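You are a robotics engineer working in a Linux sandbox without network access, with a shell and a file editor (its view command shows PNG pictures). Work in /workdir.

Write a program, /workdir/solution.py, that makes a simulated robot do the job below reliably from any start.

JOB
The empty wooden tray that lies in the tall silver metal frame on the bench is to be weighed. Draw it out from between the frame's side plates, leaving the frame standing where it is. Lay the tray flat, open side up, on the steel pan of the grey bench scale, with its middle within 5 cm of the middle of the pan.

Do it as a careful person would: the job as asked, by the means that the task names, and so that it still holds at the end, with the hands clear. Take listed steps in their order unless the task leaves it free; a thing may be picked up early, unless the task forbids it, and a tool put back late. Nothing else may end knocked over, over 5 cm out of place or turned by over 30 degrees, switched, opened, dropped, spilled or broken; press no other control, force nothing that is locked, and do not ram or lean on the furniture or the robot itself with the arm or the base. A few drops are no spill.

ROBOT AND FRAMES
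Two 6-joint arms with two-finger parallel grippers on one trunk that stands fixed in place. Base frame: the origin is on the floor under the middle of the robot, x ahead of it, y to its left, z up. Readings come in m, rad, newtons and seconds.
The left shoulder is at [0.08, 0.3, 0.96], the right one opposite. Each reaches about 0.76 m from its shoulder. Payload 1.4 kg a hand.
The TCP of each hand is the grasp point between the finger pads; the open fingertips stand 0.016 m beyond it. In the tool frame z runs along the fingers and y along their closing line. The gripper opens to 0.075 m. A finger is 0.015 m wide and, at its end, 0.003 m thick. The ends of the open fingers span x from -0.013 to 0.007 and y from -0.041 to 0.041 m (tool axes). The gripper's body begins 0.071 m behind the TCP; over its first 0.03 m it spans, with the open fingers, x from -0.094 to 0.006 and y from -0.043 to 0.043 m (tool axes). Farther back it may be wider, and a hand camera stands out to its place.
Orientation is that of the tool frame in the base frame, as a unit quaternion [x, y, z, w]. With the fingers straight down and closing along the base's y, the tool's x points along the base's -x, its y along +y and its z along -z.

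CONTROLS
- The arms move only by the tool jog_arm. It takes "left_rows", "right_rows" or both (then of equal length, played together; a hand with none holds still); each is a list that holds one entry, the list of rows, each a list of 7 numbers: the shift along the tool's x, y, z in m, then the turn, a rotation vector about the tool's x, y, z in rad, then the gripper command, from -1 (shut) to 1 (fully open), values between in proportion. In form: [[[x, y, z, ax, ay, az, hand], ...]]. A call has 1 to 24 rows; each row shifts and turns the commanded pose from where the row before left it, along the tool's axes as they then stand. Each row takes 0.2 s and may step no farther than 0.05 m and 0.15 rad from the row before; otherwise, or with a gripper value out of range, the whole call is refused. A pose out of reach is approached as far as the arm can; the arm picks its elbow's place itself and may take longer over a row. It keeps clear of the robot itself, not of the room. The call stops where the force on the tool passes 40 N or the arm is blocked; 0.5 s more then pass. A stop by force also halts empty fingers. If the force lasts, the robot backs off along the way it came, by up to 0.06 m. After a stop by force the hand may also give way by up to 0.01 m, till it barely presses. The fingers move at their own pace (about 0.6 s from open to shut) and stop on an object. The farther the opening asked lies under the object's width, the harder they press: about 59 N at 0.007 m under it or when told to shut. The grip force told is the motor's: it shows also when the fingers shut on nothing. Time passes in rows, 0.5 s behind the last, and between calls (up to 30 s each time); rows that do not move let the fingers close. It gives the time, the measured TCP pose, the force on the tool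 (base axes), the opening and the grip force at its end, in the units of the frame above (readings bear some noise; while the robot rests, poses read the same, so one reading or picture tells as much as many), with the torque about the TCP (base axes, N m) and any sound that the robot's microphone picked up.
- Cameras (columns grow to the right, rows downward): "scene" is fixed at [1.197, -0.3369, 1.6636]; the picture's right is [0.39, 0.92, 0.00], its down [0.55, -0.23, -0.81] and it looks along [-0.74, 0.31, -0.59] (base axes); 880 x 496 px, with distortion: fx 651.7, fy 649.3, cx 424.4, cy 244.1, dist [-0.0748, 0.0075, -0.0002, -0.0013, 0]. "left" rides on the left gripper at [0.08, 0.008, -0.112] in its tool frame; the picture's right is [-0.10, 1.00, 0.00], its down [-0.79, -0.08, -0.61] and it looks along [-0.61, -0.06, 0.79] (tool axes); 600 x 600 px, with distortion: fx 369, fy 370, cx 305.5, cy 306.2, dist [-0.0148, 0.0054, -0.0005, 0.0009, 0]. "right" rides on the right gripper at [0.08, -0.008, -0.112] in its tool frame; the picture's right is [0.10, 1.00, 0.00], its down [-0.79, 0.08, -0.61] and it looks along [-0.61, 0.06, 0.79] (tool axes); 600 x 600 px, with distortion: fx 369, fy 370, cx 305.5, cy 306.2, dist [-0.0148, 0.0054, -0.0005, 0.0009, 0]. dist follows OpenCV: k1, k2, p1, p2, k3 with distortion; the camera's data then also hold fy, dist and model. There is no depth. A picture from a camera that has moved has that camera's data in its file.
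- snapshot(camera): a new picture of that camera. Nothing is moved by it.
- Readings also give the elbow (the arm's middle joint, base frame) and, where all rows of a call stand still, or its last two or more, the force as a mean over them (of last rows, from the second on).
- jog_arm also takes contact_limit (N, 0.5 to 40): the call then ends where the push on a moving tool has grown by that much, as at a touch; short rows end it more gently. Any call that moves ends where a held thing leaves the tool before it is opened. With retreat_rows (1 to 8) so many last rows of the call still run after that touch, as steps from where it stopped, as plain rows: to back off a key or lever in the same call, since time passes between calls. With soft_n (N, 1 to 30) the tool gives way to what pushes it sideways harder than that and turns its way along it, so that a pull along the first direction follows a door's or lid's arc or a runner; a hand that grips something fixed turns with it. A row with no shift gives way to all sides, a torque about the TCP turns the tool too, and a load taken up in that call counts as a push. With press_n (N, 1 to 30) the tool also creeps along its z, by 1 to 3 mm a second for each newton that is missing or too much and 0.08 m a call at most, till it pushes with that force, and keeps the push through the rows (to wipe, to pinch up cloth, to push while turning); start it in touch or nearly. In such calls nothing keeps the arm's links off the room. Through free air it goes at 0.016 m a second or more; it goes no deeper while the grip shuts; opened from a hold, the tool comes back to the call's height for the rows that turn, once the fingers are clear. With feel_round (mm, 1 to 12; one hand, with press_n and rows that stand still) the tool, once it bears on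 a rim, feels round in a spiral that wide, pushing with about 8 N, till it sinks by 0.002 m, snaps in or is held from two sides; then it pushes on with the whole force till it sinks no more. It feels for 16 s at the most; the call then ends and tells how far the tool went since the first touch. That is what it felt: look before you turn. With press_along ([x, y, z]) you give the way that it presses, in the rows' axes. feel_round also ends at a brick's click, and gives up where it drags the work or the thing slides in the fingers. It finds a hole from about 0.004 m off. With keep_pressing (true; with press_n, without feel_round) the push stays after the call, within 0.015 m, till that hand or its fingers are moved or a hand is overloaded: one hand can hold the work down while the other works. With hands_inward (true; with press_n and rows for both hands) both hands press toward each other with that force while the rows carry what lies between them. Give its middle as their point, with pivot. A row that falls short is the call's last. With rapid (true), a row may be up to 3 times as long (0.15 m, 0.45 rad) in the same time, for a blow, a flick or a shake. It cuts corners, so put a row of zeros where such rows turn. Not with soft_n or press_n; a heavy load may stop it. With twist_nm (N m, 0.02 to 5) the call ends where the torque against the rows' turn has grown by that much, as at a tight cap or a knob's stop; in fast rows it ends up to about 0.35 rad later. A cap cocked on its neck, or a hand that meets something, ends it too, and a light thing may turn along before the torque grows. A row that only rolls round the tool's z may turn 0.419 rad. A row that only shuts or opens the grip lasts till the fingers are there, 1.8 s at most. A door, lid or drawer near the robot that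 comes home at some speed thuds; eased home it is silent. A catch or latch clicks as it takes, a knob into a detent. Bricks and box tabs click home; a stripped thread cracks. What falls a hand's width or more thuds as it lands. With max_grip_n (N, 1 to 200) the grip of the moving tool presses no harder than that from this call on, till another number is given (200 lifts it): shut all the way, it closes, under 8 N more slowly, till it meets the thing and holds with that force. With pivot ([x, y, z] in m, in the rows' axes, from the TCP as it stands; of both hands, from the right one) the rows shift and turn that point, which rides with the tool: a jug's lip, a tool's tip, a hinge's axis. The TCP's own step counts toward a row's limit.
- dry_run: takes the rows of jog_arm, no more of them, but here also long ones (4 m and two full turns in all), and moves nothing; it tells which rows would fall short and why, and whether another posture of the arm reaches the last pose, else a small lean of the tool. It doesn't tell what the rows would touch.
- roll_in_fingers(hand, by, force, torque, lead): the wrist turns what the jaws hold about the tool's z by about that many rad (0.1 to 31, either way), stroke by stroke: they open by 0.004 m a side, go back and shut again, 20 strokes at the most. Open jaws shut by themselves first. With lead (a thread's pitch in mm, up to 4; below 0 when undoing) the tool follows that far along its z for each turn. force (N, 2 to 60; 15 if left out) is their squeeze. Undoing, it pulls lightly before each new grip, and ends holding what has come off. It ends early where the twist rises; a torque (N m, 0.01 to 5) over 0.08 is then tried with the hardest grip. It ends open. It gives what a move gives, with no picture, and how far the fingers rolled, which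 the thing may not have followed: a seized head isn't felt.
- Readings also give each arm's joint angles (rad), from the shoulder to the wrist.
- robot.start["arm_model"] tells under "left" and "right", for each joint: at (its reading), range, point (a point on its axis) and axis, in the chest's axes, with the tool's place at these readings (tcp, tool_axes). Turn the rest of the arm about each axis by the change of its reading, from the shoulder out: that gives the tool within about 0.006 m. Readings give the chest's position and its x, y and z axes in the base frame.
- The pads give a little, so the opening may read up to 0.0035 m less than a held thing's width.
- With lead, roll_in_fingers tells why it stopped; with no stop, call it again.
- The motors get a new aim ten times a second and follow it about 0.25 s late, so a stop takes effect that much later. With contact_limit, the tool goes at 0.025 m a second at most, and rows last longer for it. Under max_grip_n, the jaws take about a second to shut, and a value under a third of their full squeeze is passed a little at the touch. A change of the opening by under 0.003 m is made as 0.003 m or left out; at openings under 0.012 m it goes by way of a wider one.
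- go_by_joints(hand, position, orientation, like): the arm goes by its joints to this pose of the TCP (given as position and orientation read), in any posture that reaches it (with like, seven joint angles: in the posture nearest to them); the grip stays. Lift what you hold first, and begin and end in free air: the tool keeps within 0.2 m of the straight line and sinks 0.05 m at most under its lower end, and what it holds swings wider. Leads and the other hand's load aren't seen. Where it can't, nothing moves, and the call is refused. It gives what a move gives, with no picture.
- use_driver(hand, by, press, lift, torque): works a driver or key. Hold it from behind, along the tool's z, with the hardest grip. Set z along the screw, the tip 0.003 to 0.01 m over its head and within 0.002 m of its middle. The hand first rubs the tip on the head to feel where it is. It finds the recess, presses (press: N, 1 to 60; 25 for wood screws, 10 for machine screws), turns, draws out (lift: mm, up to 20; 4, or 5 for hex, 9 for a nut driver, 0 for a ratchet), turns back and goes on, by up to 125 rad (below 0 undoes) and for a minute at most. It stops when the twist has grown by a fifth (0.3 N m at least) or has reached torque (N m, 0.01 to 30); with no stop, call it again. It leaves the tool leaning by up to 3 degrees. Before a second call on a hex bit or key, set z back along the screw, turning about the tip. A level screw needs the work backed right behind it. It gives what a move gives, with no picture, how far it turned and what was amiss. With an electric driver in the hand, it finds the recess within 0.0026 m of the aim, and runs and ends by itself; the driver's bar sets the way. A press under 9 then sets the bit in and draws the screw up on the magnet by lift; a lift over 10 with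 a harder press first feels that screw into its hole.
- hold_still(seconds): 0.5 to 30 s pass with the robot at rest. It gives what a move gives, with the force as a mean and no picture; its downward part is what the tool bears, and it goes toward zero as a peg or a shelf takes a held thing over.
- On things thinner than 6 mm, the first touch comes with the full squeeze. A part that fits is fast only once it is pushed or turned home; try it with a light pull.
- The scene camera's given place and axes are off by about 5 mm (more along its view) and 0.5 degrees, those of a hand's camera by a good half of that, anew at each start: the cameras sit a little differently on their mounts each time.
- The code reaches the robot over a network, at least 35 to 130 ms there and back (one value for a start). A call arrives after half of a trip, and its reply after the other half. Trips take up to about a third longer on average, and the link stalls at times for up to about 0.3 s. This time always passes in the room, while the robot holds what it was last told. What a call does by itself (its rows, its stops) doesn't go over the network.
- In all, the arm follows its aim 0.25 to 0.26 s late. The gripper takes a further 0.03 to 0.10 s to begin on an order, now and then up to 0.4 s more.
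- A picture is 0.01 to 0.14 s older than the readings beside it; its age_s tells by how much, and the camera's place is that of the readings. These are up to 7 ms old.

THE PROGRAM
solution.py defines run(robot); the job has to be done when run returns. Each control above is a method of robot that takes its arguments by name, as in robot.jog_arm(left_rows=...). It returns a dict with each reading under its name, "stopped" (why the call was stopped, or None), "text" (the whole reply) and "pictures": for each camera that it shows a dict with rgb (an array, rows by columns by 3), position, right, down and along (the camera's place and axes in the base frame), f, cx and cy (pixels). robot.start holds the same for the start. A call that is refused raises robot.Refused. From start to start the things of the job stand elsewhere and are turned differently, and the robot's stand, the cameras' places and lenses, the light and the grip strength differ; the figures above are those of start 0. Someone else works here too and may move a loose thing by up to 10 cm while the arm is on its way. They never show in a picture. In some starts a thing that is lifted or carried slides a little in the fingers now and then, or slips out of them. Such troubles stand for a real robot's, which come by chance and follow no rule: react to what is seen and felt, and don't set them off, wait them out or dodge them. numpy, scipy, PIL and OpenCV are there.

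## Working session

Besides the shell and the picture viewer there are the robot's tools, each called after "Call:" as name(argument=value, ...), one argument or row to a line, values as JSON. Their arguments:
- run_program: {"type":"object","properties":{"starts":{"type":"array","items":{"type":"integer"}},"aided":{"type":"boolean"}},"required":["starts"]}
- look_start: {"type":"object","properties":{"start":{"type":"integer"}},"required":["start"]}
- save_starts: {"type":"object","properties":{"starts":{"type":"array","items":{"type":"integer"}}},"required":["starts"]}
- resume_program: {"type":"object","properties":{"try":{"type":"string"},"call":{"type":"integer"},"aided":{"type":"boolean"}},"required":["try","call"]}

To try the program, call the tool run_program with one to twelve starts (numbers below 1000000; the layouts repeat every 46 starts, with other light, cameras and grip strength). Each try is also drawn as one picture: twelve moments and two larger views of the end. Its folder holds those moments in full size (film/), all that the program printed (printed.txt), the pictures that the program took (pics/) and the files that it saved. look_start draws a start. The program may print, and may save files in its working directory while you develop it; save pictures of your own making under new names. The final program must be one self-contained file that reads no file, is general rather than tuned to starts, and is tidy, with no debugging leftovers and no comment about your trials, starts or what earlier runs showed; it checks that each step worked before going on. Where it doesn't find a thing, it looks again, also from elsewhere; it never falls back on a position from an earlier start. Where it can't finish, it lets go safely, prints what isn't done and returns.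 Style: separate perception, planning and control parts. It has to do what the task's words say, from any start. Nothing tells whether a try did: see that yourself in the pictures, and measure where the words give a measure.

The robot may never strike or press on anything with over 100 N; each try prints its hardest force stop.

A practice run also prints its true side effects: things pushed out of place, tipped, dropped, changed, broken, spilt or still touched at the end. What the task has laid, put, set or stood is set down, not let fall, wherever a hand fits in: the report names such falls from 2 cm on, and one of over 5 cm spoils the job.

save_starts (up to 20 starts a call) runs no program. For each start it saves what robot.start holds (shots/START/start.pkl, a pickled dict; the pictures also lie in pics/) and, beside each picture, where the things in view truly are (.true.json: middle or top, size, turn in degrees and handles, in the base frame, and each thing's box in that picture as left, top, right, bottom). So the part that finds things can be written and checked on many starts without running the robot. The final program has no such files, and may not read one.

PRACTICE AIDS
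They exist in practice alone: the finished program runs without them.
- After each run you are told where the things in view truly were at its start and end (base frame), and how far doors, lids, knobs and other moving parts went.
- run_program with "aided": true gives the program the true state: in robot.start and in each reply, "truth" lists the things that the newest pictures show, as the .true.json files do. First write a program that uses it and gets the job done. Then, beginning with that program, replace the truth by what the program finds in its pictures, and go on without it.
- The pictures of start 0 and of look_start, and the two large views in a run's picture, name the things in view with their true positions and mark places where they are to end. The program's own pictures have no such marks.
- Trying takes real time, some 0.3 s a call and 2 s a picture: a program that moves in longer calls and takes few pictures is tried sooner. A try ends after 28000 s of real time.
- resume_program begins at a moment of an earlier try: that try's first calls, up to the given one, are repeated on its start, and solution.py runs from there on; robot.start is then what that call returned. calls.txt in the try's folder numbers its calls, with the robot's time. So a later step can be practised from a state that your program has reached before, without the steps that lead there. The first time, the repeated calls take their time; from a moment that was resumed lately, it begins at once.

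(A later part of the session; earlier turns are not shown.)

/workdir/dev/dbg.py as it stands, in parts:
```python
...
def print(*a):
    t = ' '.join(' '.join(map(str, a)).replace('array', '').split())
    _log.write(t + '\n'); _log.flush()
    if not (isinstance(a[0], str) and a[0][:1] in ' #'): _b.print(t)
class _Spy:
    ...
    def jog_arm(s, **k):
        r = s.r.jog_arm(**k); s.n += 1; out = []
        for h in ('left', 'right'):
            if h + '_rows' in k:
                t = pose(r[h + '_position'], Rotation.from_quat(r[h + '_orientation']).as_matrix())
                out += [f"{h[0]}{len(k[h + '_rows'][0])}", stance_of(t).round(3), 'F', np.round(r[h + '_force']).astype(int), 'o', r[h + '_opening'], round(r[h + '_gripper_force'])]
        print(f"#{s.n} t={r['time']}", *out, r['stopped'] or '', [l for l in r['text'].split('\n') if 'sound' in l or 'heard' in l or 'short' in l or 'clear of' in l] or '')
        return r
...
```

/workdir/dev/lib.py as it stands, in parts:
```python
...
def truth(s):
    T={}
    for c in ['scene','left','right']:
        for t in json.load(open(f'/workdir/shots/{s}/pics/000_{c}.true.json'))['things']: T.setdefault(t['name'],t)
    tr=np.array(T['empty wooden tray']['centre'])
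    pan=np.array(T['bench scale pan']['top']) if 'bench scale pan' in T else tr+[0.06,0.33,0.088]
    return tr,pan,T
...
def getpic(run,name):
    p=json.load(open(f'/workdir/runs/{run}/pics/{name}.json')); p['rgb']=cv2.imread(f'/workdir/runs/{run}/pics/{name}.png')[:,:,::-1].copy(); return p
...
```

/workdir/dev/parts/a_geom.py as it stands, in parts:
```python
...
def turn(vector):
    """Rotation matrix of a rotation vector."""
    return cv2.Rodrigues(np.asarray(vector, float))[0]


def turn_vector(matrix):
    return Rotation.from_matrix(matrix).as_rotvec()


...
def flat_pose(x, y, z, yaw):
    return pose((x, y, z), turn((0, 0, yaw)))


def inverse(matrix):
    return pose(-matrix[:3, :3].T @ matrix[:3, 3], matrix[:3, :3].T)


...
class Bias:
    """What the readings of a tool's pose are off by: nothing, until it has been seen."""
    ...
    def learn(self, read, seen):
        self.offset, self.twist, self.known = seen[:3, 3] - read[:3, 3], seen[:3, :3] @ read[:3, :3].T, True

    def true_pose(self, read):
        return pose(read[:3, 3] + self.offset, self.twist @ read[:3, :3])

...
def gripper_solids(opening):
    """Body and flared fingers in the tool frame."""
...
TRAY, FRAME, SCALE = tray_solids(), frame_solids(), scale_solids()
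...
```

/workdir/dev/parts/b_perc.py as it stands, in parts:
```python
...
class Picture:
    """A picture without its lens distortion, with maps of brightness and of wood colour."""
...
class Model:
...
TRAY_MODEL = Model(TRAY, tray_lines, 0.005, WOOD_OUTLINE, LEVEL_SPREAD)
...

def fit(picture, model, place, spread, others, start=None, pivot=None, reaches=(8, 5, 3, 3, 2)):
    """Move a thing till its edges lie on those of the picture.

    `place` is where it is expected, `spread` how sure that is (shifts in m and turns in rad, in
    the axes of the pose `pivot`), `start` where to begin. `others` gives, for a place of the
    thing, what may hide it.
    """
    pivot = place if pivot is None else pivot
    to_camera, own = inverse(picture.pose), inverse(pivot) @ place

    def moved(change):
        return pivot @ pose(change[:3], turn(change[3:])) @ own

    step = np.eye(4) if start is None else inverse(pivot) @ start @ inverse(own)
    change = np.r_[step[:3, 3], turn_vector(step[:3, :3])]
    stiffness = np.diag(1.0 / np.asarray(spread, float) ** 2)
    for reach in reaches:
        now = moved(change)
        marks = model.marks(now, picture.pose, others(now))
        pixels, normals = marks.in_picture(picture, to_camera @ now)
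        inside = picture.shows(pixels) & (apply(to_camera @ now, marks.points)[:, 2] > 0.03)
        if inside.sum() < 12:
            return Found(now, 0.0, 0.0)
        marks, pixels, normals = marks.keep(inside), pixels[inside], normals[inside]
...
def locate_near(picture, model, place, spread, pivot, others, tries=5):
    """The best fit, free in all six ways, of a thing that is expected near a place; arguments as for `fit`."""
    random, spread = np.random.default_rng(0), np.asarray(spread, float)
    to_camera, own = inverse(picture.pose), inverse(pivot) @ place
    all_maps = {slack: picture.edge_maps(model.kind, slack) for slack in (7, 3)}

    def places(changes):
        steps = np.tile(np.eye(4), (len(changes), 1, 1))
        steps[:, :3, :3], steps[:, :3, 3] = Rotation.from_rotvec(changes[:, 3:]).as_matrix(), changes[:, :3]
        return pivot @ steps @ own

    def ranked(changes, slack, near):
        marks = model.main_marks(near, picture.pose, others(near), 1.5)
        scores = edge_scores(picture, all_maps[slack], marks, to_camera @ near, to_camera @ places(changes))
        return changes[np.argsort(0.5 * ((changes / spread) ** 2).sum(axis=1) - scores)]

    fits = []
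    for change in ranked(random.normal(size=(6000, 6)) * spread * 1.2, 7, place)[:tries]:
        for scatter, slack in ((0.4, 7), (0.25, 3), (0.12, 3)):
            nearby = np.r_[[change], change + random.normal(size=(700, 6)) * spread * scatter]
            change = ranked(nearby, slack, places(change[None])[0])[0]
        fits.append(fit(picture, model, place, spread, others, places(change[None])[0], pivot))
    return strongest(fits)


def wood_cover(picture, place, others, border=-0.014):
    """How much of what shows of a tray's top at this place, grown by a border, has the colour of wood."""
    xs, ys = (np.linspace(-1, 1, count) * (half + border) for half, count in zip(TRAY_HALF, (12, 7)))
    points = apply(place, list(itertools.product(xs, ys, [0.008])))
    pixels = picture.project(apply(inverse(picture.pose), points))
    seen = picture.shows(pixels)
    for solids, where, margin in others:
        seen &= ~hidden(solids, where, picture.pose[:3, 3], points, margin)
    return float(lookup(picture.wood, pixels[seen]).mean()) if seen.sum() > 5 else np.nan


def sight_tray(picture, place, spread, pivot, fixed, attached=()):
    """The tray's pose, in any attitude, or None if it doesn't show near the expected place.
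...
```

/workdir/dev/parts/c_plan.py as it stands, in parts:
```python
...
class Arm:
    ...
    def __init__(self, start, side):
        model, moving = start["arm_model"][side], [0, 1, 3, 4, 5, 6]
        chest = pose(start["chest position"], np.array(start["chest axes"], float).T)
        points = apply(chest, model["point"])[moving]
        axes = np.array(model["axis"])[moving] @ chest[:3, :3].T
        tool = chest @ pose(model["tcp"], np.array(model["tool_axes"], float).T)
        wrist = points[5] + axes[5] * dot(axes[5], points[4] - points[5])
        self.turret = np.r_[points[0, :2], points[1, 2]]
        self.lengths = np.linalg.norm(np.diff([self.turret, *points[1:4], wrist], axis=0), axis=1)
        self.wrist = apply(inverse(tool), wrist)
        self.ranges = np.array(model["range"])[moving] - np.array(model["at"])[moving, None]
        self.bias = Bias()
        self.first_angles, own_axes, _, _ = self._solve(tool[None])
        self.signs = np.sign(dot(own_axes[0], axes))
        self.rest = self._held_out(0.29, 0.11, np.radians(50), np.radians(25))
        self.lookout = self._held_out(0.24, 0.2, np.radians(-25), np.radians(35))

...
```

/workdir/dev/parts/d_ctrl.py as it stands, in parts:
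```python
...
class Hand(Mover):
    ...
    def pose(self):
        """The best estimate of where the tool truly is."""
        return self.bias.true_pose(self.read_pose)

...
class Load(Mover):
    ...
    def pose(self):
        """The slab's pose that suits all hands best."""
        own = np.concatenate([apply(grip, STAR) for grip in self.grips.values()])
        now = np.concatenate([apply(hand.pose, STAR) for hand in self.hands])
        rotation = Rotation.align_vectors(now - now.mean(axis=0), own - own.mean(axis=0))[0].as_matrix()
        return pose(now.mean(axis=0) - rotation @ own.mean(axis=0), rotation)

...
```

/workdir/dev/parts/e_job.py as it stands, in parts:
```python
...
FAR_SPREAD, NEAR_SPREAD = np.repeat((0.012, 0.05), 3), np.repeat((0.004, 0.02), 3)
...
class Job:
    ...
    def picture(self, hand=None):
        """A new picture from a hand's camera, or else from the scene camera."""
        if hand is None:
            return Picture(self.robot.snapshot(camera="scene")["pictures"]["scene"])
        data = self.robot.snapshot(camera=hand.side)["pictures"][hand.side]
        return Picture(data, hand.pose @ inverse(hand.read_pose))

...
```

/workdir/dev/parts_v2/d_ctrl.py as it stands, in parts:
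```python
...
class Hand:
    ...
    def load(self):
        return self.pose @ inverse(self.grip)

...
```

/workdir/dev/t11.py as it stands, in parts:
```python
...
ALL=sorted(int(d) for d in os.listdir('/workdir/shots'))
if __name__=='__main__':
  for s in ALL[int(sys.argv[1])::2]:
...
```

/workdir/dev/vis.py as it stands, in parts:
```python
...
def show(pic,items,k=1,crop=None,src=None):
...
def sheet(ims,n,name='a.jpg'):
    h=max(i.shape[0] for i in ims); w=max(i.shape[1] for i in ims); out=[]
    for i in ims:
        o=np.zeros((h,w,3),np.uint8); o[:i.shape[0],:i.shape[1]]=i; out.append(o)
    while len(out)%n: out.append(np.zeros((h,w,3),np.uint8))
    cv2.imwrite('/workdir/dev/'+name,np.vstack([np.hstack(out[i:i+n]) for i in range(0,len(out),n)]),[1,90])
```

```bash
cd /workdir; grep -v "tray fit\|^route" runs/023_start15/dbg.txt | sed -n 10,150p | cut -c1-190
```

```text
#10 t=27.1 r4 [ 0.244 -0.522 1.07 -0.875 0.435] F [-1 1 -3] o 0.0335 0
#11 snap scene tray [0.605, -0.18, 0.897] -90.0 0
tray from pan [-0.065 -0.328 -0.088]
option 4.08 0.82 0.013 [('right', ([-0.1 , -0.07, 0.01, -0. , 0.91])), ('left', ([ 0. , 0.07, 0.01, -0. , 0.86]))] [-0.02 -0.009 0.013] 0.35
option 4.13 0.95 0.01 [('right', ([-0.1 , -0.07, 0.01, -0. , 0.91])), ('left', ([-0.12, 0.05, 0.01, -1.57, 0.66]))] [-0.02 -0.009 0.013] 0.35
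option 4.14 0.94 0.014 [('right', ([-0.1 , -0.07, 0.01, -0. , 0.96])), ('left', ([-0.05, 0.07, 0.01, -0. , 0.66]))] [-0.02 -0.009 0.013] 0.18
plan [('right', ([-0.1 , -0.07 , 0.01 , -0. , 0.908])), ('left', ([ 0. , 0.07 , 0.01 , -0. , 0.855]))]
#12 t=58.4 r3 [ 0.293 -0.455 1.054 -0.647 0.561] F [ 2 -2 4] o 0.0335 0
#13 t=59.6 r3 [ 0.336 -0.385 1.028 -0.446 0.668] F [ 4 -1 3] o 0.0335 0
#14 t=60.8 r3 [ 0.386 -0.317 1.011 -0.225 0.795] F [-2 -1 0] o 0.0335 0
#15 t=62.0 r3 [ 0.432 -0.25 0.988 -0.022 0.914] F [-2 -1 1] o 0.0335 0
#16 snap scene tray [0.605, -0.18, 0.897] -90.0 0
frame moved by [-0.1 -0.1 -0.1]
scale moved by [ 0.2 -0.9 0.4]
tray moved by [0. 0.1 0. ]
#17 snap right tray [0.605, -0.18, 0.897] -90.0 0
sight 0.78 162 [ 0.614 -0.176 0.906] [ 1. -0.7 1.5] [12. 3.2 8.8]
#18 t=72.4 r5 [ 0.497 -0.25 0.942 0.022 0.905] F [-6 0 0] o 0.0335 0
#19 t=73.2 r1 [ 0.504 -0.251 0.95 0.019 0.925] F [-5 0 0] o 0.0335 0
#20 snap right tray [0.605, -0.18, 0.897] -90.0 0
sight 0.85 169 [ 0.609 -0.18 0.899] [0.2 0.3 0.4] [ 7.5 -1.2 1.2]
#21 t=75.4 r5 [ 0.521 -0.253 0.914 0.023 0.907] F [-4 0 0] o 0.0335 0
#22 snap right tray [0.605, -0.18, 0.897] -90.0 0
sight 0.86 146 [ 0.608 -0.179 0.897] [ 0.2 -0.3 0.3] [ 6.1 0.7 -0. ]
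#23 t=76.9 r1 [ 0.529 -0.253 0.914 0.029 0.914] F [-3 -1 2] o 0.0335 0
#24 snap right tray [0.605, -0.18, 0.897] -90.0 0
sight 0.88 149 [ 0.603 -0.179 0.898] [-0. -0.2 0.1] [1.4 0.5 0.3]
#25 t=79.1 r4 [ 0.531 -0.257 0.915 0.046 0.924] F [-3 1 1] o 0.0143 54
Setback: the fingers did not close on the tray's wall alone.
#26 t=80.7 r4 [ 0.532 -0.254 0.916 0.037 0.929] F [-2 0 2] o 0.0343 0
#27 t=82.3 r5 [ 0.528 -0.255 0.951 0.036 0.914] F [-1 1 -2] o 0.0343 0
#28 t=83.3 r2 [ 0.528 -0.254 0.96 0.038 0.921] F [ 0 1 -2] o 0.0343 0
#29 t=85.4 r2 [ 0.495 -0.264 0.973 -0.005 0.92 ] F [6 1 0] o 0.0343 0
#30 t=87.0 r5 [ 0.399 -0.36 0.983 -0.269 0.75 ] F [-1 0 -1] o 0.0343 0
#31 t=88.2 r3 [ 0.338 -0.406 1.016 -0.418 0.654] F [ 0 0 -3] o 0.0343 0
#32 t=90.0 r6 [ 0.247 -0.522 1.074 -0.873 0.453] F [-1 2 -2] o 0.0343 0
#33 snap scene tray [0.605, -0.18, 0.897] -90.0 0
tray from pan [-0.063 -0.329 -0.088]
option 4.32 0.98 0.007 [('right', ([-0.1 , -0.07, 0.01, -0. , 0.91])), ('left', ([-0.12, 0.05, 0.01, -1.57, 0.66]))] [-0.02 -0.009 0.013] 0.35
option 4.47 0.88 0.011 [('right', ([-0.1 , -0.07, 0.01, -0. , 0.96])), ('left', ([-0.05, 0.07, 0.01, -0. , 0.66]))] [-0.02 -0.009 0.013] 0.18
option 4.79 1.26 0.009 [('right', ([-0.1 , -0.07, 0.01, -0. , 0.96])), ('left', ([-0.12, 0.02, 0.01, -1.57, 0.86]))] [-0.02 -0.009 0.013] 0.18
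plan [('right', ([-0.1 , -0.07 , 0.01 , -0. , 0.908])), ('left', ([-0.122, 0.052, 0.011, -1.571, 0.663]))]
#34 t=121.3 r3 [ 0.293 -0.456 1.053 -0.649 0.556] F [ 5 -2 6] o 0.0343 0
#35 t=122.6 r3 [ 0.342 -0.386 1.032 -0.438 0.679] F [4 0 4] o 0.0343 0
#36 t=123.8 r3 [ 0.386 -0.319 1.011 -0.22 0.804] F [ 1 -1 2] o 0.0343 0
#37 t=125.0 r3 [ 0.433 -0.253 0.988 -0.002 0.907] F [ 1 -1 3] o 0.0343 0
#38 snap scene tray [0.605, -0.18, 0.897] -90.0 0
frame moved by [-0. -0. -0.1]
scale moved by [ 0.2 -0.3 0.3]
tray moved by [-0.3 -0.3 0. ]
#39 snap right tray [0.605, -0.18, 0.897] -90.0 0
sight 0.8 179 [ 0.614 -0.176 0.906] [ 1. -0.7 1.1] [11. 4. 8.7]
#40 t=135.3 r5 [ 0.498 -0.249 0.942 0.026 0.907] F [-5 0 0] o 0.0343 0
#41 t=136.1 r1 [ 0.505 -0.251 0.949 0.022 0.928] F [-5 0 -3] o 0.0343 0
#42 snap right tray [0.605, -0.18, 0.897] -90.0 0
sight 0.96 191 [ 0.603 -0.182 0.898] [ 0.1 -0.2 0.3] [-0.1 -2.1 1. ]
#43 t=138.2 r4 [ 0.519 -0.253 0.919 0.026 0.932] F [0 1 2] o 0.0343 0
#44 t=139.0 r1 [ 0.515 -0.255 0.912 0.029 0.922] F [-3 0 1] o 0.0343 0
#45 snap right tray [0.605, -0.18, 0.897] -90.0 0
sight 0.72 131 [ 0.603 -0.179 0.898] [ 0. -0.2 0.3] [-0.4 0.6 0.3]
#46 t=141.2 r4 [ 0.515 -0.254 0.911 0.032 0.921] F [-3 -1 1] o 0.0035 54
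#47 t=142.6 r4 [ 0.489 -0.256 0.912 0.034 0.925] F [5 0 0] o 0.0035 54
#48 snap scene tray [0.579, -0.185, 0.898] -89.0 0
frame moved by [ 0.2 -0. 0.3]
#49 t=147.2 r5 [ 0.445 -0.256 0.912 0.033 0.92 ] F [ 4 0 -1] o 0.0035 54
#50 snap scene tray [0.534, -0.186, 0.897] -89.0 0
frame moved by [-0.2 -0. 0.2]
#51 t=151.6 r4 [ 0.404 -0.254 0.913 0.03 0.912] F [ 4 0 -1] o 0.0035 54
#52 snap scene tray [0.494, -0.184, 0.898] -89.0 0
frame moved by [-0.3 0.4 -0. ]
#53 t=155.5 r1 [ 0.403 -0.255 0.913 0.03 0.91 ] F [ 3 0 -1] o 0.0035 54
#54 t=156.3 r1 [ 0.404 -0.255 0.913 0.031 0.912] F [2 1 0] o 0.0035 54
#55 t=158.1 l6 [0.278 0.38 1.054 0.269 0.499] F [2 2 3] o 0.0335 0
#56 t=160.0 l6 [ 0.308 0.231 1.035 -0.343 0.572] F [0 2 2] o 0.0335 0
#57 t=161.8 l6 [ 0.336 0.09 1.006 -0.951 0.596] F [-4 3 -4] o 0.0335 0
#58 t=163.6 l6 [ 0.369 -0.061 0.996 -1.573 0.673] F [-7 6 -5] o 0.0335 0
#59 snap left tray [0.493, -0.184, 0.898] -89.0 0
sight 0.92 142 [ 0.492 -0.194 0.907] [-3.3 1.2 2.6] [ 1.3 -12.6 8.8]
#60 t=165.8 l5 [ 0.363 -0.129 0.95 -1.534 0.718] F [-5 5 -2] o 0.0335 0
#61 t=166.6 l1 [ 0.368 -0.133 0.951 -1.532 0.733] F [-2 4 -1] o 0.0335 0
#62 snap left tray [0.493, -0.184, 0.898] -89.0 0
sight 0.85 100 [ 0.49 -0.184 0.901] [-0.5 0.2 -0.1] [-1.1 -2.9 2.6]
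#63 t=168.6 l4 [ 0.366 -0.144 0.923 -1.527 0.735] F [0 0 3] o 0.0335 0
#64 t=169.4 l1 [ 0.366 -0.145 0.918 -1.52 0.739] F [ 1 -1 3] o 0.0335 0
#65 snap left tray [0.493, -0.184, 0.898] -89.0 0
sight 0.78 76 [ 0.491 -0.182 0.899] [-0.1 0.1 0.1] [-0.1 -0.6 1. ]
#66 t=171.6 l4 [ 0.364 -0.145 0.918 -1.524 0.739] F [0 1 3] o 0.0057 54
#67 t=172.8 l3 [ 0.336 -0.147 0.918 -1.525 0.744] F [ 4 -3 5] o 0.0057 54 r3 [ 0.376 -0.256 0.912 0.032 0.919] F [ 8 0 -3] o 0.0035 54
#68 snap scene tray [0.465, -0.186, 0.898] -89.0 0
frame moved by [-0.7 0.5 -0.3]
#69 t=177.3 l4 [ 0.3 -0.147 0.918 -1.529 0.744] F [ 2 -3 3] o 0.0057 54 r4 [ 0.339 -0.255 0.913 0.029 0.913] F [ 8 0 -3] o 0.0035 54
#70 snap scene tray [0.429, -0.186, 0.898] -90.0 1
frame moved by [-0.4 0.5 -0.1]
#71 t=182.0 l4 [ 0.264 -0.149 0.916 -1.538 0.742] F [ 4 -6 2] o 0.0057 54 r4 [ 0.301 -0.256 0.91 0.017 0.905] F [ 6 -1 -1] o 0.0035 54
#72 snap scene tray [0.393, -0.19, 0.894] -90.0 1
frame moved by [-0.5 0.6 -0.1]
#73 t=185.9 l1 [ 0.265 -0.146 0.917 -1.529 0.742] F [ 4 -8 1] o 0.0057 54 r1 [ 0.302 -0.255 0.91 0.024 0.91 ] F [ 1 -1 -3] o 0.0035 54
#74 t=186.7 l1 [ 0.266 -0.145 0.918 -1.512 0.74 ] F [ 4 -8 1] o 0.0057 54 r1 [ 0.304 -0.253 0.912 0.039 0.919] F [ 0 0 -3] o 0.0035 54
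#75 t=188.1 l4 [ 0.265 -0.143 0.948 -1.502 0.733] F [-1 0 -2] o 0.0057 54 r4 [ 0.305 -0.254 0.944 0.046 0.925] F [ 0 -2 -8] o 0.0035 54
landing [0.644 0.14 0.998] 0.35 0.01
#76 t=194.0 l10 [ 0.219 0.011 1.043 -1.65 0.706] F [-4 0 -2] o 0.0057 54 r10 [ 0.236 -0.106 1.038 -0.105 0.894] F [ 2 -3 -6] o 0.0035 54
load [ 0.334 -0.047 1.022] [-0.6 1.1 -9.8] aim [ 0.336 -0.046 1.016]
#77 snap scene tray [0.338, -0.049, 1.026] -97.0 1
sight 0.83 153 [ 0.331 -0.05 1.025] [ 0.1 -0.6 2.7] [-3.9 -2.8 2.7]
scale moved by [ 0.3 -0.9 0.5]
#78 t=197.6 l2 [ 0.226 0.026 1.059 -1.543 0.698] F [-3 0 -3] o 0.0057 54 r2 [ 0.257 -0.088 1.055 0.009 0.871] F [-1 -4 -6] o 0.0035 53
load [ 0.349 -0.018 1.035] [-0.7 2.7 -3.3] aim [ 0.349 -0.015 1.035]
#79 t=199.6 l7 [ 0.318 0.092 1.074 -1.383 0.677] F [-7 -1 -8] o 0.0057 54 r7 [ 0.369 -0.02 1.074 0.165 0.916] F [-3 -3 -5] o 0.0035 54
load [0.45 0.065 1.057] [-1.8 -0.1 5.4] aim [0.453 0.064 1.053]
#80 snap scene tray [0.448, 0.061, 1.056] -82.0 2
sight 0.76 163 [0.441 0.063 1.056] [1.4 2.6 3.1] [-8.7 -1.9 -1.6]
scale moved by [ 0.1 1.6 -3.5]
#81 t=204.4 l11 [ 0.488 0.131 1.06 -1.112 0.639] F [-1 1 -1] o 0.0057 54 r11 [0.57 0.034 1.061 0.428 0.922] F [-8 -6 -6] o 0.0035 54
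load [0.626 0.14 1.044] [-2.1 -0.7 20.7] aim [0.625 0.136 1.038]
#82 snap scene tray [0.621, 0.135, 1.037] -66.0 4
sight 0.69 125 [0.619 0.136 1.04 ] [1.5 5.1 3.3] [-7.2 -4.3 -4.6]
scale moved by [ 0.1 1.2 -3.4]
#83 t=207.5 l1 [ 0.488 0.13 1.052 -1.109 0.584] F [-12 2 -9] o 0.0057 54 r1 [0.57 0.034 1.047 0.428 0.912] F [10 8 4] o 0.0035 54
#84 t=208.7 l3 [ 0.505 0.128 1.04 -1.125 0.6 ] F [-10 2 -7] o 0.0057 54 r3 [0.584 0.03 1.037 0.413 0.915] F [0 0 0] o 0.0035 54
#85 t=209.8 l2 [ 0.512 0.128 1.032 -1.134 0.61 ] F [ 7 -1 4] o 0.0057 54 r2 [0.591 0.032 1.03 0.409 0.937] F [9 5 3] o 0.0035 54
#86 t=210.8 l2 [ 0.514 0.128 1.027 -1.135 0.611] F [12 -2 5] o 0.0057 53 r2 [0.592 0.032 1.027 0.408 0.948] F [11 8 5] o 0.0035 54
#87 t=211.8 l2 [ 0.515 0.128 1.022 -1.137 0.616] F [ 7 -2 4] o 0.0057 54 r2 [0.594 0.033 1.023 0.412 0.96 ] F [12 8 6] o 0.0035 54
#88 t=212.8 l2 [ 0.516 0.129 1.018 -1.138 0.619] F [ 7 -1 6] o 0.0057 54 r2 [0.594 0.033 1.02 0.411 0.971] F [9 5 4] o 0.0035 54
#89 t=213.8 l2 [ 0.516 0.128 1.016 -1.139 0.63 ] F [6 0 6] o 0.0057 54 r2 [0.594 0.032 1.02 0.414 0.981] F [8 4 5] o 0.0038 54
#90 t=214.8 l2 [ 0.516 0.128 1.015 -1.138 0.637] F [5 0 8] o 0.0057 54 r2 [0.594 0.033 1.019 0.419 0.992] F [6 3 7] o 0.0038 53
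borne [ 0. 7.4 11.4 16. 19.5 20.4 21.5]
#91 t=216.0 l3 [ 0.514 0.128 1.02 -1.14 0.622] F [-10 2 -4] o 0.0057 55 r3 [0.593 0.031 1.022 0.414 0.971] F [-8 -5 -6] o 0.0035 54
#92 t=217.6 l4 [ 0.513 0.128 1.02 -1.138 0.62 ] F [-5 1 -2] o 0.0335 0 r4 [0.591 0.033 1.025 0.417 0.969] F [-5 -3 -2] o 0.0335 0
#93 t=219.2 l5 [ 0.533 0.124 1.067 -1.139 0.683] F [-10 1 -7] o 0.0335 0 ['left hand out of reach, approached as far as the arm can: row 5 (row 5: joint 4 at its end (1 is at the shoulder); 
#94 t=220.2 l3 [ 0.517 0.128 1.054 -1.139 0.633] F [ 8 -3 3] o 0.0335 0 ['left hand out of reach, approached as far as the arm can: row 2 (row 2: joint 4 at its end (1 is at the shoulder); s
#95 t=221.8 r5 [0.588 0.031 1.071 0.418 0.972] F [-7 -5 -3] o 0.0335 0
#96 t=224.0 l3 [ 0.451 0.178 1.084 -0.92 0.806] F [ 8 -1 5] o 0.0335 0
#97 t=226.0 l7 [ 0.358 0.33 1.078 -0.112 0.731] F [4 0 5] o 0.0335 0
#98 t=228.0 l7 [0.28 0.474 1.069 0.592 0.54 ] F [ 0 -3 -2] o 0.0335 0
#99 t=229.2 l3 [0.246 0.521 1.07 0.874 0.439] F [-1 -4 -4] o 0.0335 0
#100 t=231.5 r3 [0.548 0.031 1.065 0.323 1.16 ] F [6 3 3] o 0.0335 0
#101 t=234.5 r12 [ 0.38 -0.277 1.1 0.099 1.256] F [4 2 3] o 0.0335 0
#102 t=237.3 r11 [ 0.258 -0.51 1.074 -0.993 0.482] F [-3 3 -5] o 0.0335 0
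#103 t=238.3 r2 [ 0.246 -0.522 1.07 -0.88 0.44 ] F [-1 3 -4] o 0.0335 0
#104 snap scene tray [0.648, 0.13, 0.998] -68.0 0
tray from pan [-0.02 -0.017 0.013]
```

```bash
cd /workdir/dev; ls ../runs/023_start15/pics | grep png | tr '\n' ' '; cat > rp.py <<'EOF'
from vis import *
import json,vis
def cam_pose(p): return pose(p['position'],Rotation.from_matrix(np.array([p['right'],p['down'],p['along']],float).T).as_matrix())
def mount(s,side):
    st=L.load(s); t=pose(st[side+'_position'],Rotation.from_quat(st[side+'_orientation']).as_matrix()); return inverse(t)@cam_pose(st['pictures'][side])
def replay(run,s,side,names,tray,frame,spreads=None):
    M=mount(s,side); b=Bias(); out=[]
    for k,n in enumerate(names):
        d=L.getpic(run,f'{n:03d}_{side}'); read=cam_pose(d)@inverse(M); tool=b.true_pose(read); pic=Picture(d,tool@inverse(read))
        fixed=[(gripper_solids(0.0335),tool,0.002)]; att=[(FRAME,frame,0.002)]
        seen=sight_tray(pic,tray,FAR_SPREAD if k==0 else NEAR_SPREAD,tool,fixed,att)
        out.append((pic,seen,fixed+[(FRAME,seen@inverse(tray)@frame,.002)],tool))
        b.learn(read,tray@inverse(seen)@tool)
    return out
if __name__=='__main__':
    tray=flat_pose(.602,-.179,.8975,0); frame=flat_pose(.602,-.179,.88,0)
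    A=replay('023_start15',15,'right',map(int,sys.argv[1:]),tray,frame)
    sheet([show(p,[(TRAY_MODEL,s,p.pose,o)],1.3,(0,0,600,400)) for p,s,o,_ in A],2)
EOF
tail -5 vis.py
```

```text
000_left.png 000_right.png 000_scene.png 014_scene.png 020_scene.png 021_right.png 025_right.png 028_right.png 030_right.png 041_scene.png 047_scene.png 048_right.png 052_right.png 055_right.png 059_scene.png 061_scene.png 063_scene.png 071_left.png 074_left.png 078_left.png 081_scene.png 083_scene.png 085_scene.png 091_scene.png 094_scene.png 096_scene.png 120_scene.png     h=max(i.shape[0] for i in ims); w=max(i.shape[1] for i in ims); out=[]
    for i in ims:
        o=np.zeros((h,w,3),np.uint8); o[:i.shape[0],:i.shape[1]]=i; out.append(o)
    while len(out)%n: out.append(np.zeros((h,w,3),np.uint8))
    cv2.imwrite('/workdir/dev/'+name,np.vstack([np.hstack(out[i:i+n]) for i in range(0,len(out),n)]),[1,90])
```

```bash
cd /workdir/dev; export OMP_NUM_THREADS=1; python3 rp.py 21 25 28 30
```

```text
   sight 0.78 162 [ 0.614 -0.176  0.906] [ 1.  -0.6  1. ] [11.6  3.   8.8]
   sight 0.96 185 [ 0.603 -0.181  0.898] [ 0.2 -0.2  0.4] [ 0.9 -1.6  0.7]
   sight 0.89 138 [ 0.602 -0.178  0.898] [-0.  -0.1  0. ] [-0.1  0.6  0.2]
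   sight 0.91 134 [ 0.602 -0.179  0.898] [ 0.  -0.1  0.1] [-0.   0.2  0.6]
```

View /workdir/dev/a.jpg

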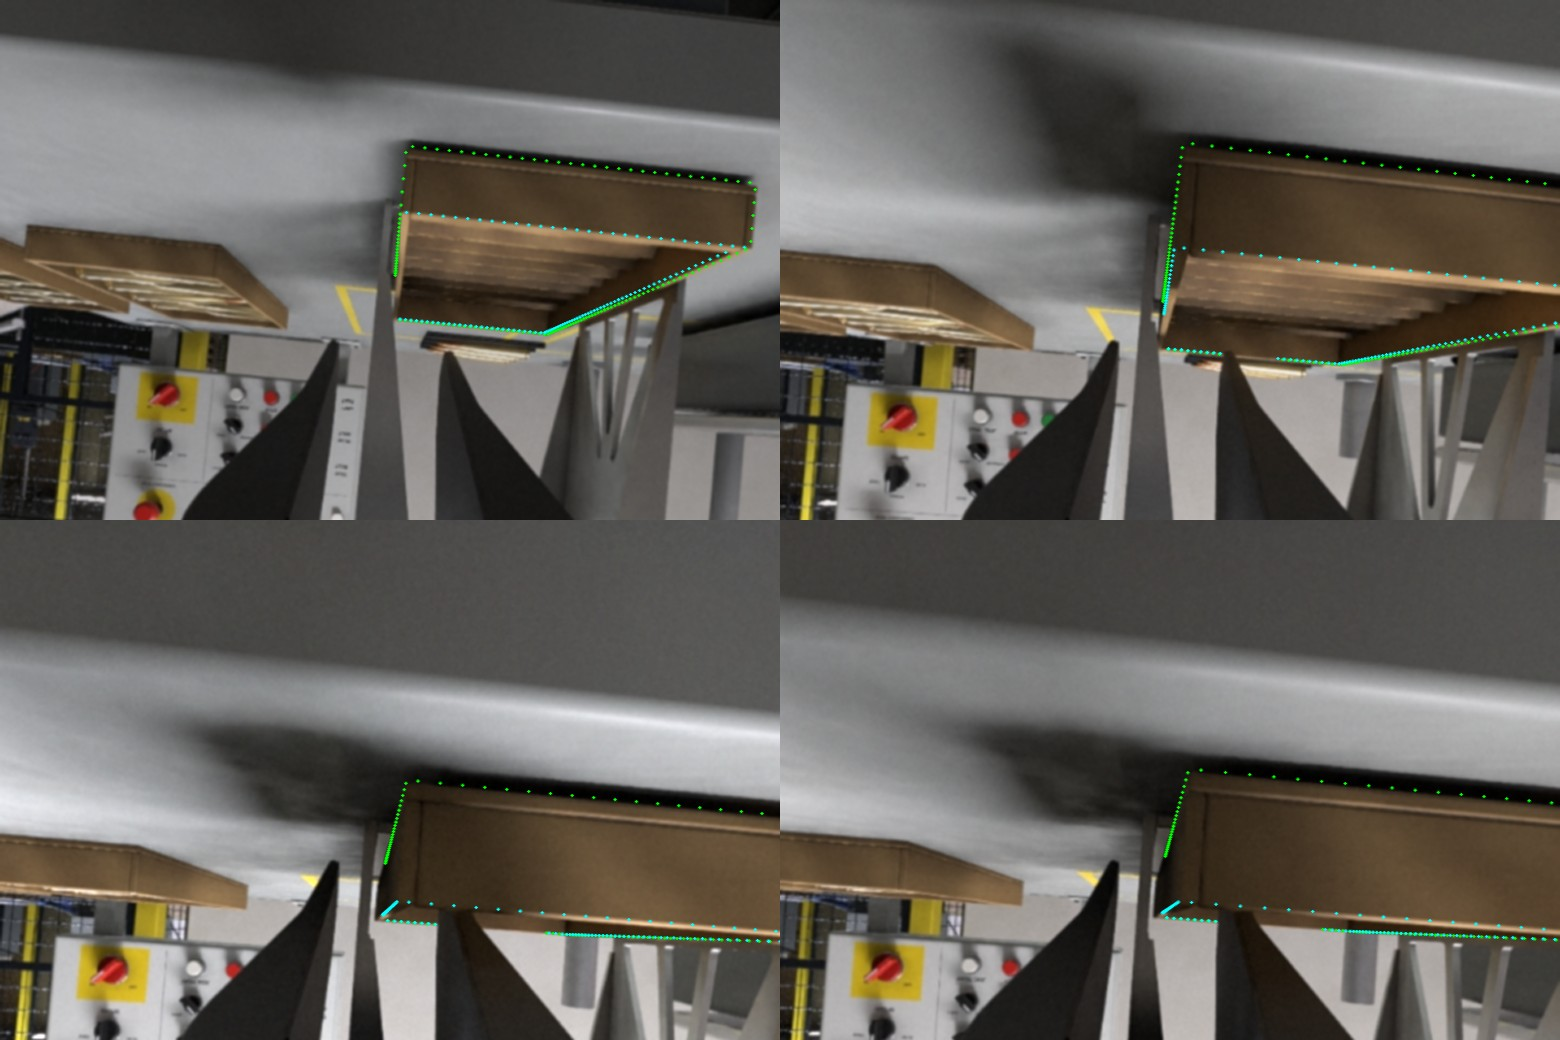

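```bash
cd /workdir/dev; cat > t13.py <<'EOF'
# repeatability of hand sightings
from rp import *
import re,os,pickle
def sequences():
    out=[]
    for run in sorted(os.listdir('/workdir/runs')):
        if int(run[:3])<18 or not os.path.exists(f'/workdir/runs/{run}/dbg.txt'): continue
        s=int(run.split('start')[1])
        if not os.path.exists(f'/workdir/shots/{s}'): continue
        pics=[f[:-4] for f in sorted(os.listdir(f'/workdir/runs/{run}/pics')) if f.endswith('png') and f[:3]!='000']
        snaps=[l for l in open(f'/workdir/runs/{run}/dbg.txt') if ' snap ' in l]
        if len(pics)!=len(snaps): continue
        tr=L.truth(s)[0]; cur=None
        for p,l in zip(pics,snaps):
            n,side=p.split('_'); m=re.search(r'tray \[(.*?)\] (\S+)',l)
            if side=='scene' or not m: cur=None; continue
            if cur is None or cur[2]!=side:
                cur=(run,s,side,[],flat_pose(*map(float,m[1].split(',')),np.radians(float(m[2])+90)),flat_pose(*tr[:2],.88,0)); out.append(cur)
            cur[3].append(int(n))
    return [o for o in out if len(o[3])>2]
def go(seq,seed,near):
    run,s,side,names,tray,frame=seq; M=mount(s,side); b=Bias(); res=[]; rnd=np.random.default_rng(seed)
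    step=pose(tray[:3,3]+rnd.normal(size=3)*[.004,.004,.002],turn((0,0,rnd.normal()*.01)))@pose(-tray[:3,3]); T=step@tray; F=step@frame
    for k,n in enumerate(names):
        d=L.getpic(run,f'{n:03d}_{side}'); read=cam_pose(d)@inverse(M); tool=b.true_pose(read); pic=Picture(d,tool@inverse(read))
        seen=sight_tray(pic,T,FAR_SPREAD if k==0 else near,pose(tool[:3,3],pic.pose[:3,:3]),[(gripper_solids(0.0335),tool,0.002)],[(FRAME,F,0.002)])
        if seen is not None: b.learn(read,T@inverse(seen)@tool)
        res.append(np.r_[(inverse(T)@b.true_pose(read))[:3,3]*1e3,seen is not None])
    return np.array(res)
if __name__=='__main__':
    vis.print=lambda *a:None; import rp
    near=eval(sys.argv[2]); S=sequences()
    for seq in S[int(sys.argv[1])::2]:
        R=np.array([go(seq,seed,near) for seed in range(5)]); med=np.median(R,axis=0); dev=R-med
        print(seq[0],seq[2],'last',med[-1,:3].round(0),'maxdev per step',np.linalg.norm(dev[...,:3],axis=2).max(0).round(1),'unsure',int((R[...,3]==0).sum()),flush=True)
EOF
export OMP_NUM_THREADS=1 OPENBLAS_NUM_THREADS=1; time (python3 t13.py 0 NEAR_SPREAD > o1.txt 2>&1 & python3 t13.py 1 NEAR_SPREAD > o2.txt 2>&1; wait); sort o1.txt o2.txt
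```

```text
018_start2 left last [-52.  71.   8.] maxdev per step [0.2 0.  0. ] unsure 0
018_start2 right last [-94. -73.   9.] maxdev per step [0.3 0.  0. ] unsure 0
019_start0 left last [-51.  71.  13.] maxdev per step [0.1 0.  0. ] unsure 0
019_start0 right last [-122.  -45.   10.] maxdev per step [0.3 0.6 1.6] unsure 3
019_start1 left last [-125.   47.    9.] maxdev per step [0.1 0.1 0. ] unsure 0
019_start1 right last [-97. -70.   9.] maxdev per step [0.2 0.  1.4] unsure 0
019_start10 left last [-122.   48.   11.] maxdev per step [4.3 1.6 0.3] unsure 0
019_start10 right last [-95. -71.   9.] maxdev per step [0.3 0.  0. ] unsure 0
019_start11 left last [-100.   70.   11.] maxdev per step [0.2 0.1 0.1] unsure 0
019_start11 right last [  0. -71.  12.] maxdev per step [1.6 1.3 1.3] unsure 0
019_start15 left last [-4. 69. 17.] maxdev per step [17.4 17.9 17.7] unsure 0
019_start15 right last [-95. -72.   9.] maxdev per step [0.3 0.  0. ] unsure 0
019_start19 left last [-3. 71. 12.] maxdev per step [17.4 21.  21.8] unsure 0
019_start19 right last [-98. -73.   8.] maxdev per step [0.5 0.1 0. ] unsure 0
019_start32 left last [-104.   70.    9.] maxdev per step [0.1 0.  0.  0.1] unsure 0
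019_start32 right last [-121.  -47.    9.] maxdev per step [0.5 0.3 0.1] unsure 0
019_start4 left last [-54.  71.  13.] maxdev per step [0.5 0.2 0. ] unsure 0
019_start4 right last [-96. -69.   9.] maxdev per step [0.2 0.  0. ] unsure 0
019_start8 left last [-101.   74.    9.] maxdev per step [ 0.2  0.   4.3 20.2 22.2] unsure 0
019_start8 right last [  0. -72.  10.] maxdev per step [3.4 2.8 2.7] unsure 0
019_start9 left last [-122.   50.   12.] maxdev per step [0.1 0.  0. ] unsure 0
019_start9 right last [-98. -71.   9.] maxdev per step [0.3 0.1 2.8 1.8 7.1] unsure 0
023_start15 left last [-122.   52.   14.] maxdev per step [0.6 0.2 0.1] unsure 0
023_start15 right last [-100.  -70.   11.] maxdev per step [ 0.1  7.2 13.5 14.8] unsure 0
023_start15 right last [-113.  -70.    8.] maxdev per step [ 0.1  7.1 14.4] unsure 0
real	1m52.993s
user	3m16.650s
sys	0m4.325s
```

```bash
cd /workdir/dev; cat > t14.py <<'EOF'
from t13 import *
S=sequences(); ims=[]
for run,side in (('019_start15','left'),('019_start19','left')):
    seq=[q for q in S if q[0]==run and q[2]==side][0]; _,s,_,names,tray,frame=seq; M=mount(s,side); R=[]
    for seed in range(5):
        rnd=np.random.default_rng(seed)
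        step=pose(tray[:3,3]+rnd.normal(size=3)*[.004,.004,.002],turn((0,0,rnd.normal()*.01)))@pose(-tray[:3,3]); T=step@tray; F=step@frame
        d=L.getpic(run,f'{names[0]:03d}_{side}'); tool=cam_pose(d)@inverse(M); pic=Picture(d)
        fixed=[(gripper_solids(0.0335),tool,0.002)]
        seen=sight_tray(pic,T,FAR_SPREAD,pose(tool[:3,3],pic.pose[:3,:3]),fixed,[(FRAME,F,0.002)])
        R.append((seen[0,3],show(pic,[(TRAY_MODEL,seen,pic.pose,fixed+[(FRAME,seen@inverse(T)@F,.002)])],1.3,(0,0,600,380))))
    R.sort(key=lambda r:r[0]); ims+=[R[0][1],R[-1][1]]
sheet(ims,2)
EOF
OMP_NUM_THREADS=1 python3 t14.py
```

```text
   sight 0.68 145 [ 0.52  -0.196  0.913] [-6.4  1.1  1.7] [ 23.2 -10.9  13.3]
   sight 0.69 146 [ 0.52  -0.196  0.913] [-6.4  1.2  2.5] [ 22.3 -14.7  13.9]
   sight 0.76 144 [ 0.504 -0.197  0.913] [-6.6  0.4  3.3] [ 6.9 -9.9 16. ]
   sight 0.69 146 [ 0.52  -0.196  0.913] [-6.4  1.1  2.1] [15.6 -1.2 13.7]
   sight 0.77 150 [ 0.506 -0.197  0.913] [-6.9  0.2  1.6] [ 12.5 -11.3  11.5]
   sight 0.88 181 [0.394 0.116 0.896] [-0.6  1.   0.1] [ 2.6 -0.1 -3.3]
   sight 0.86 177 [0.4   0.116 0.895] [-0.9  1.3  0.8] [ 7.2 -4.1 -3.3]
   sight 0.76 178 [0.415 0.116 0.894] [-0.9  2.5  1.4] [23.1  1.3 -3.6]
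   sight 0.76 178 [0.415 0.116 0.894] [-0.9  2.5  0.4] [15.9  9.4 -5.3]
   sight 0.86 177 [0.399 0.116 0.895] [-0.9  1.3 -0.3] [11.  -0.1 -5.9]
```

View /workdir/dev/a.jpg

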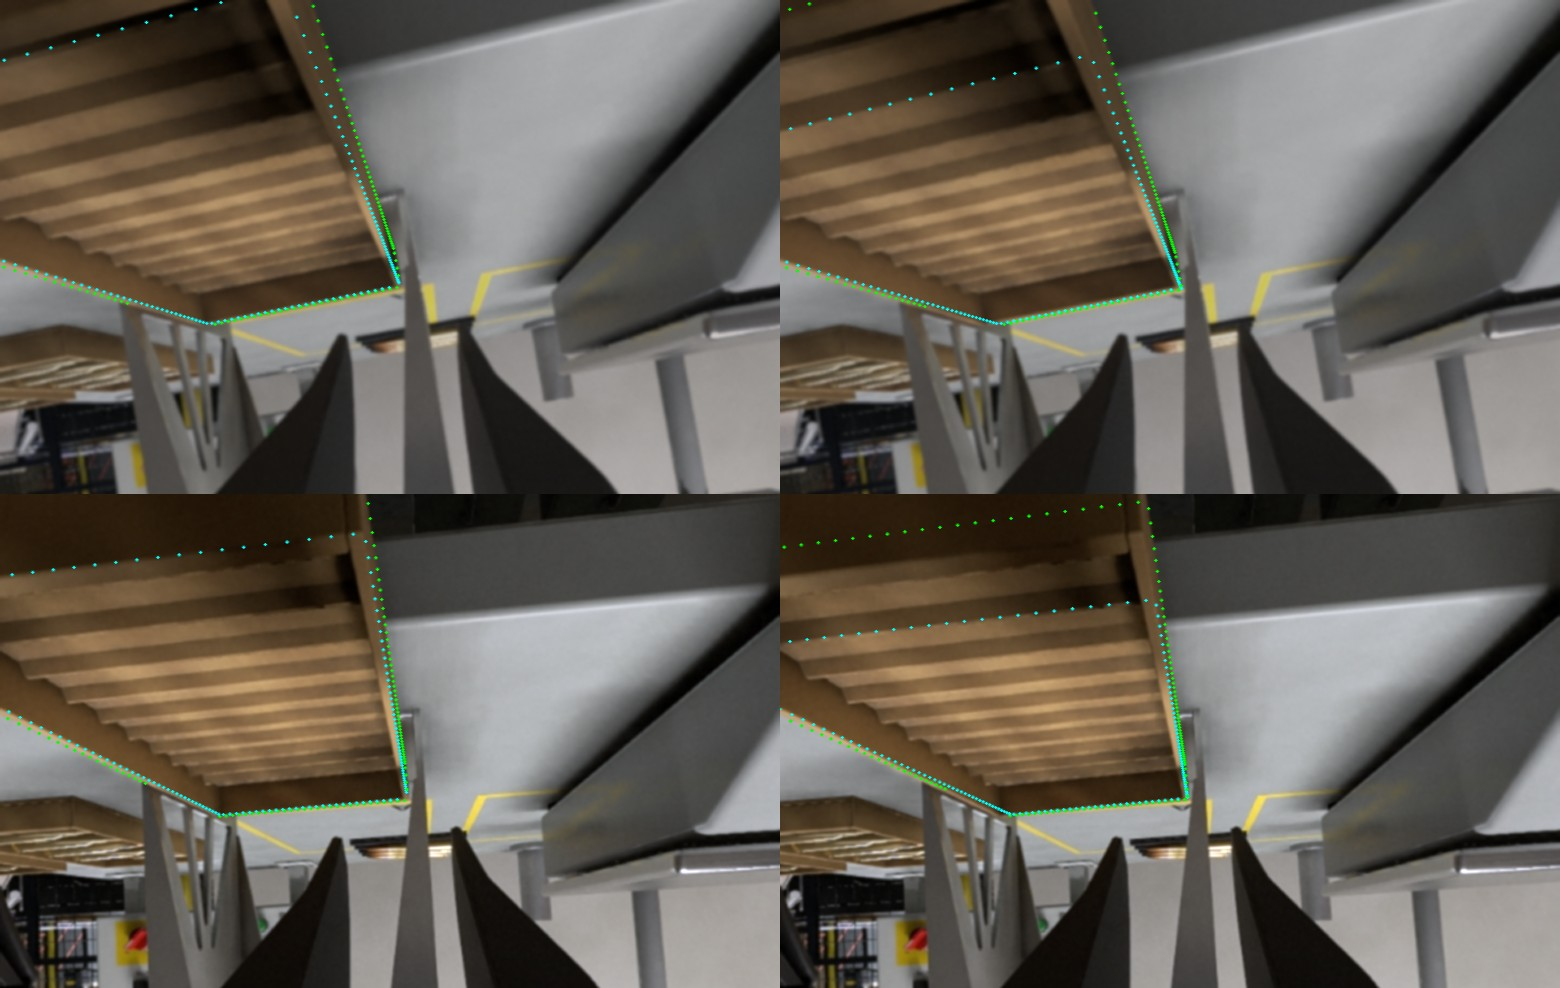

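```bash
cd /workdir/dev; python3 - <<'EOF'
p='parts/b_perc.py'
s=open(p).read()
old=s[s.index("    fits = []\n    for change in ranked"):s.index('def wood_cover')]
s=s.replace(old,'''    def merit(found):
        return found.evidence * found.share - 0.5 * ((change_to(found.place, place, pivot) / spread) ** 2).sum()

    starts = [np.zeros(6)]
    for change in ranked(random.normal(size=(6000, 6)) * spread * 1.2, 7, place)[:tries]:
        for scatter, slack in ((0.4, 7), (0.25, 3), (0.12, 3)):
            nearby = np.r_[[change], change + random.normal(size=(700, 6)) * spread * scatter]
            change = ranked(nearby, slack, places(change[None])[0])[0]
        starts.append(change)
    best = max((fit(picture, model, place, spread, others, start, pivot) for start in places(np.array(starts))), key=merit)
    for start in places(change_to(best.place, place, pivot) + random.normal(size=(tries, 6)) * spread * 0.25):
        best = max(best, fit(picture, model, place, spread, others, start, pivot), key=merit)
    return best


''')
s=s.replace('''    step = np.eye(4) if start is None else inverse(pivot) @ start @ inverse(own)
    change = np.r_[step[:3, 3], turn_vector(step[:3, :3])]
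''','''    change = np.zeros(6) if start is None else change_to(start, place, pivot)
''')
s=s.replace('''def fit(picture''','''def change_to(other, place, pivot):
    """The shift and the turn, in a pivot's axes, that bring a thing from one place to another."""
    step = inverse(pivot) @ other @ inverse(place) @ pivot
    return np.r_[step[:3, 3], turn_vector(step[:3, :3])]


def fit(picture''')
open(p,'w').write(s)
EOF
sed -i "s/print(seq\[0\],seq\[2\],'last',med\[-1,:3\].round(0),/print(seq[0],seq[2],'last',med[-1,:3].round(0),'step',np.median(R[:,:,4],axis=0).round(1),/; s/seen is not None\])/seen is not None,0 if seen is None else ((seen-T)[:3,3]@pic.pose[:3,2])*1e3])/" t13.py
export OMP_NUM_THREADS=1 OPENBLAS_NUM_THREADS=1; N="(.004,.004,.0012,.02,.02,.02)"; time (python3 t13.py 0 "$N" > o1.txt 2>&1 & python3 t13.py 1 "$N" > o2.txt 2>&1; wait); sort o1.txt o2.txt
```

```text
018_start2 left last [-52.  71.   8.] step [3.2 0.7 0.1] maxdev per step [0.2 0.1 0.1] unsure 0
018_start2 right last [-95. -73.   9.] step [-5.1  1.8 -0.3] maxdev per step [0.3 0.1 0.1] unsure 0
019_start0 left last [-51.  71.  13.] step [-4.2 -0.9 -0.6] maxdev per step [0.1 0.1 0. ] unsure 0
019_start0 right last [-122.  -48.   11.] step [ 5.2 -0.5  0. ] maxdev per step [0.3 0.4 0.4] unsure 5
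019_start1 left last [-125.   48.   10.] step [-4.  -0.7  0.8] maxdev per step [0.1 0.2 0.1] unsure 0
019_start1 right last [-98. -70.   9.] step [ 4.5 -0.6  0.5] maxdev per step [0.2 0.  1.2] unsure 0
019_start10 left last [-122.   44.   11.] step [24.1  0.2  0.1] maxdev per step [4.3 5.  4.3] unsure 0
019_start10 right last [-99. -71.   9.] step [ 3.2 -0.1  0.3] maxdev per step [0.4 0.1 0.1] unsure 0
019_start11 left last [-100.   70.   11.] step [5.8 0.8 0.1] maxdev per step [0.3 0.4 0.3] unsure 0
019_start11 right last [  0. -71.  12.] step [-8.   0.3 -0.2] maxdev per step [1.7 1.6 1.6] unsure 0
019_start15 left last [11. 69. 17.] step [9.5 0.1 0.4] maxdev per step [15.4 15.4 15.4] unsure 0
019_start15 right last [-95. -72.   9.] step [ 9.2  0.1 -0.5] maxdev per step [0.3 0.1 0. ] unsure 0
019_start19 left last [ 2. 71. 12.] step [2.4 0.3 0.1] maxdev per step [0.3 0.1 0.1] unsure 0
019_start19 right last [-94. -72.   8.] step [-1.1  0.5 -0.3] maxdev per step [0.6 0.6 1.4] unsure 0
019_start32 left last [-89.  70.   9.] step [-0.1  1.2  0.2  0.7] maxdev per step [0.1 0.  0.1 0.1] unsure 0
019_start32 right last [-121.  -46.    9.] step [18.2  0.6  0.1] maxdev per step [0.5 1.1 0.8] unsure 0
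019_start4 left last [-51.  71.  11.] step [ 0.2  0.5 -0.1] maxdev per step [0.5 0.2 1. ] unsure 0
019_start4 right last [-96. -69.   9.] step [-5.2  1.  -0.1] maxdev per step [0.3 0.1 0. ] unsure 0
019_start8 left last [-111.   74.   10.] step [ 8.6  0.8  0.  -0.4  0.5] maxdev per step [0.2 0.1 0.1 0.1 0.1] unsure 0
019_start8 right last [  3. -72.  10.] step [-9.8  0.2 -0.2] maxdev per step [5.2 4.9 4.9] unsure 0
019_start9 left last [-122.   48.   12.] step [13.   0.5  0. ] maxdev per step [0.1 0.3 1. ] unsure 0
019_start9 right last [-99. -68.   9.] step [ 0.9 -0.   0.2 -0.2 -0.3] maxdev per step [0.3 0.2 0.1 0.2 0.2] unsure 0
023_start15 left last [-122.   51.   13.] step [6.7 1.  0.4] maxdev per step [0.6 0.5 0.9] unsure 0
023_start15 right last [-85. -70.  11.] step [8.1 0.1 0.2 0.1] maxdev per step [0.2 0.1 0.1 0. ] unsure 0
023_start15 right last [-99. -71.   9.] step [ 8.7 -0.2 -0.4] maxdev per step [0.1 0.  0.6] unsure 0
real	2m39.070s
user	4m39.549s
sys	0m4.083s
```

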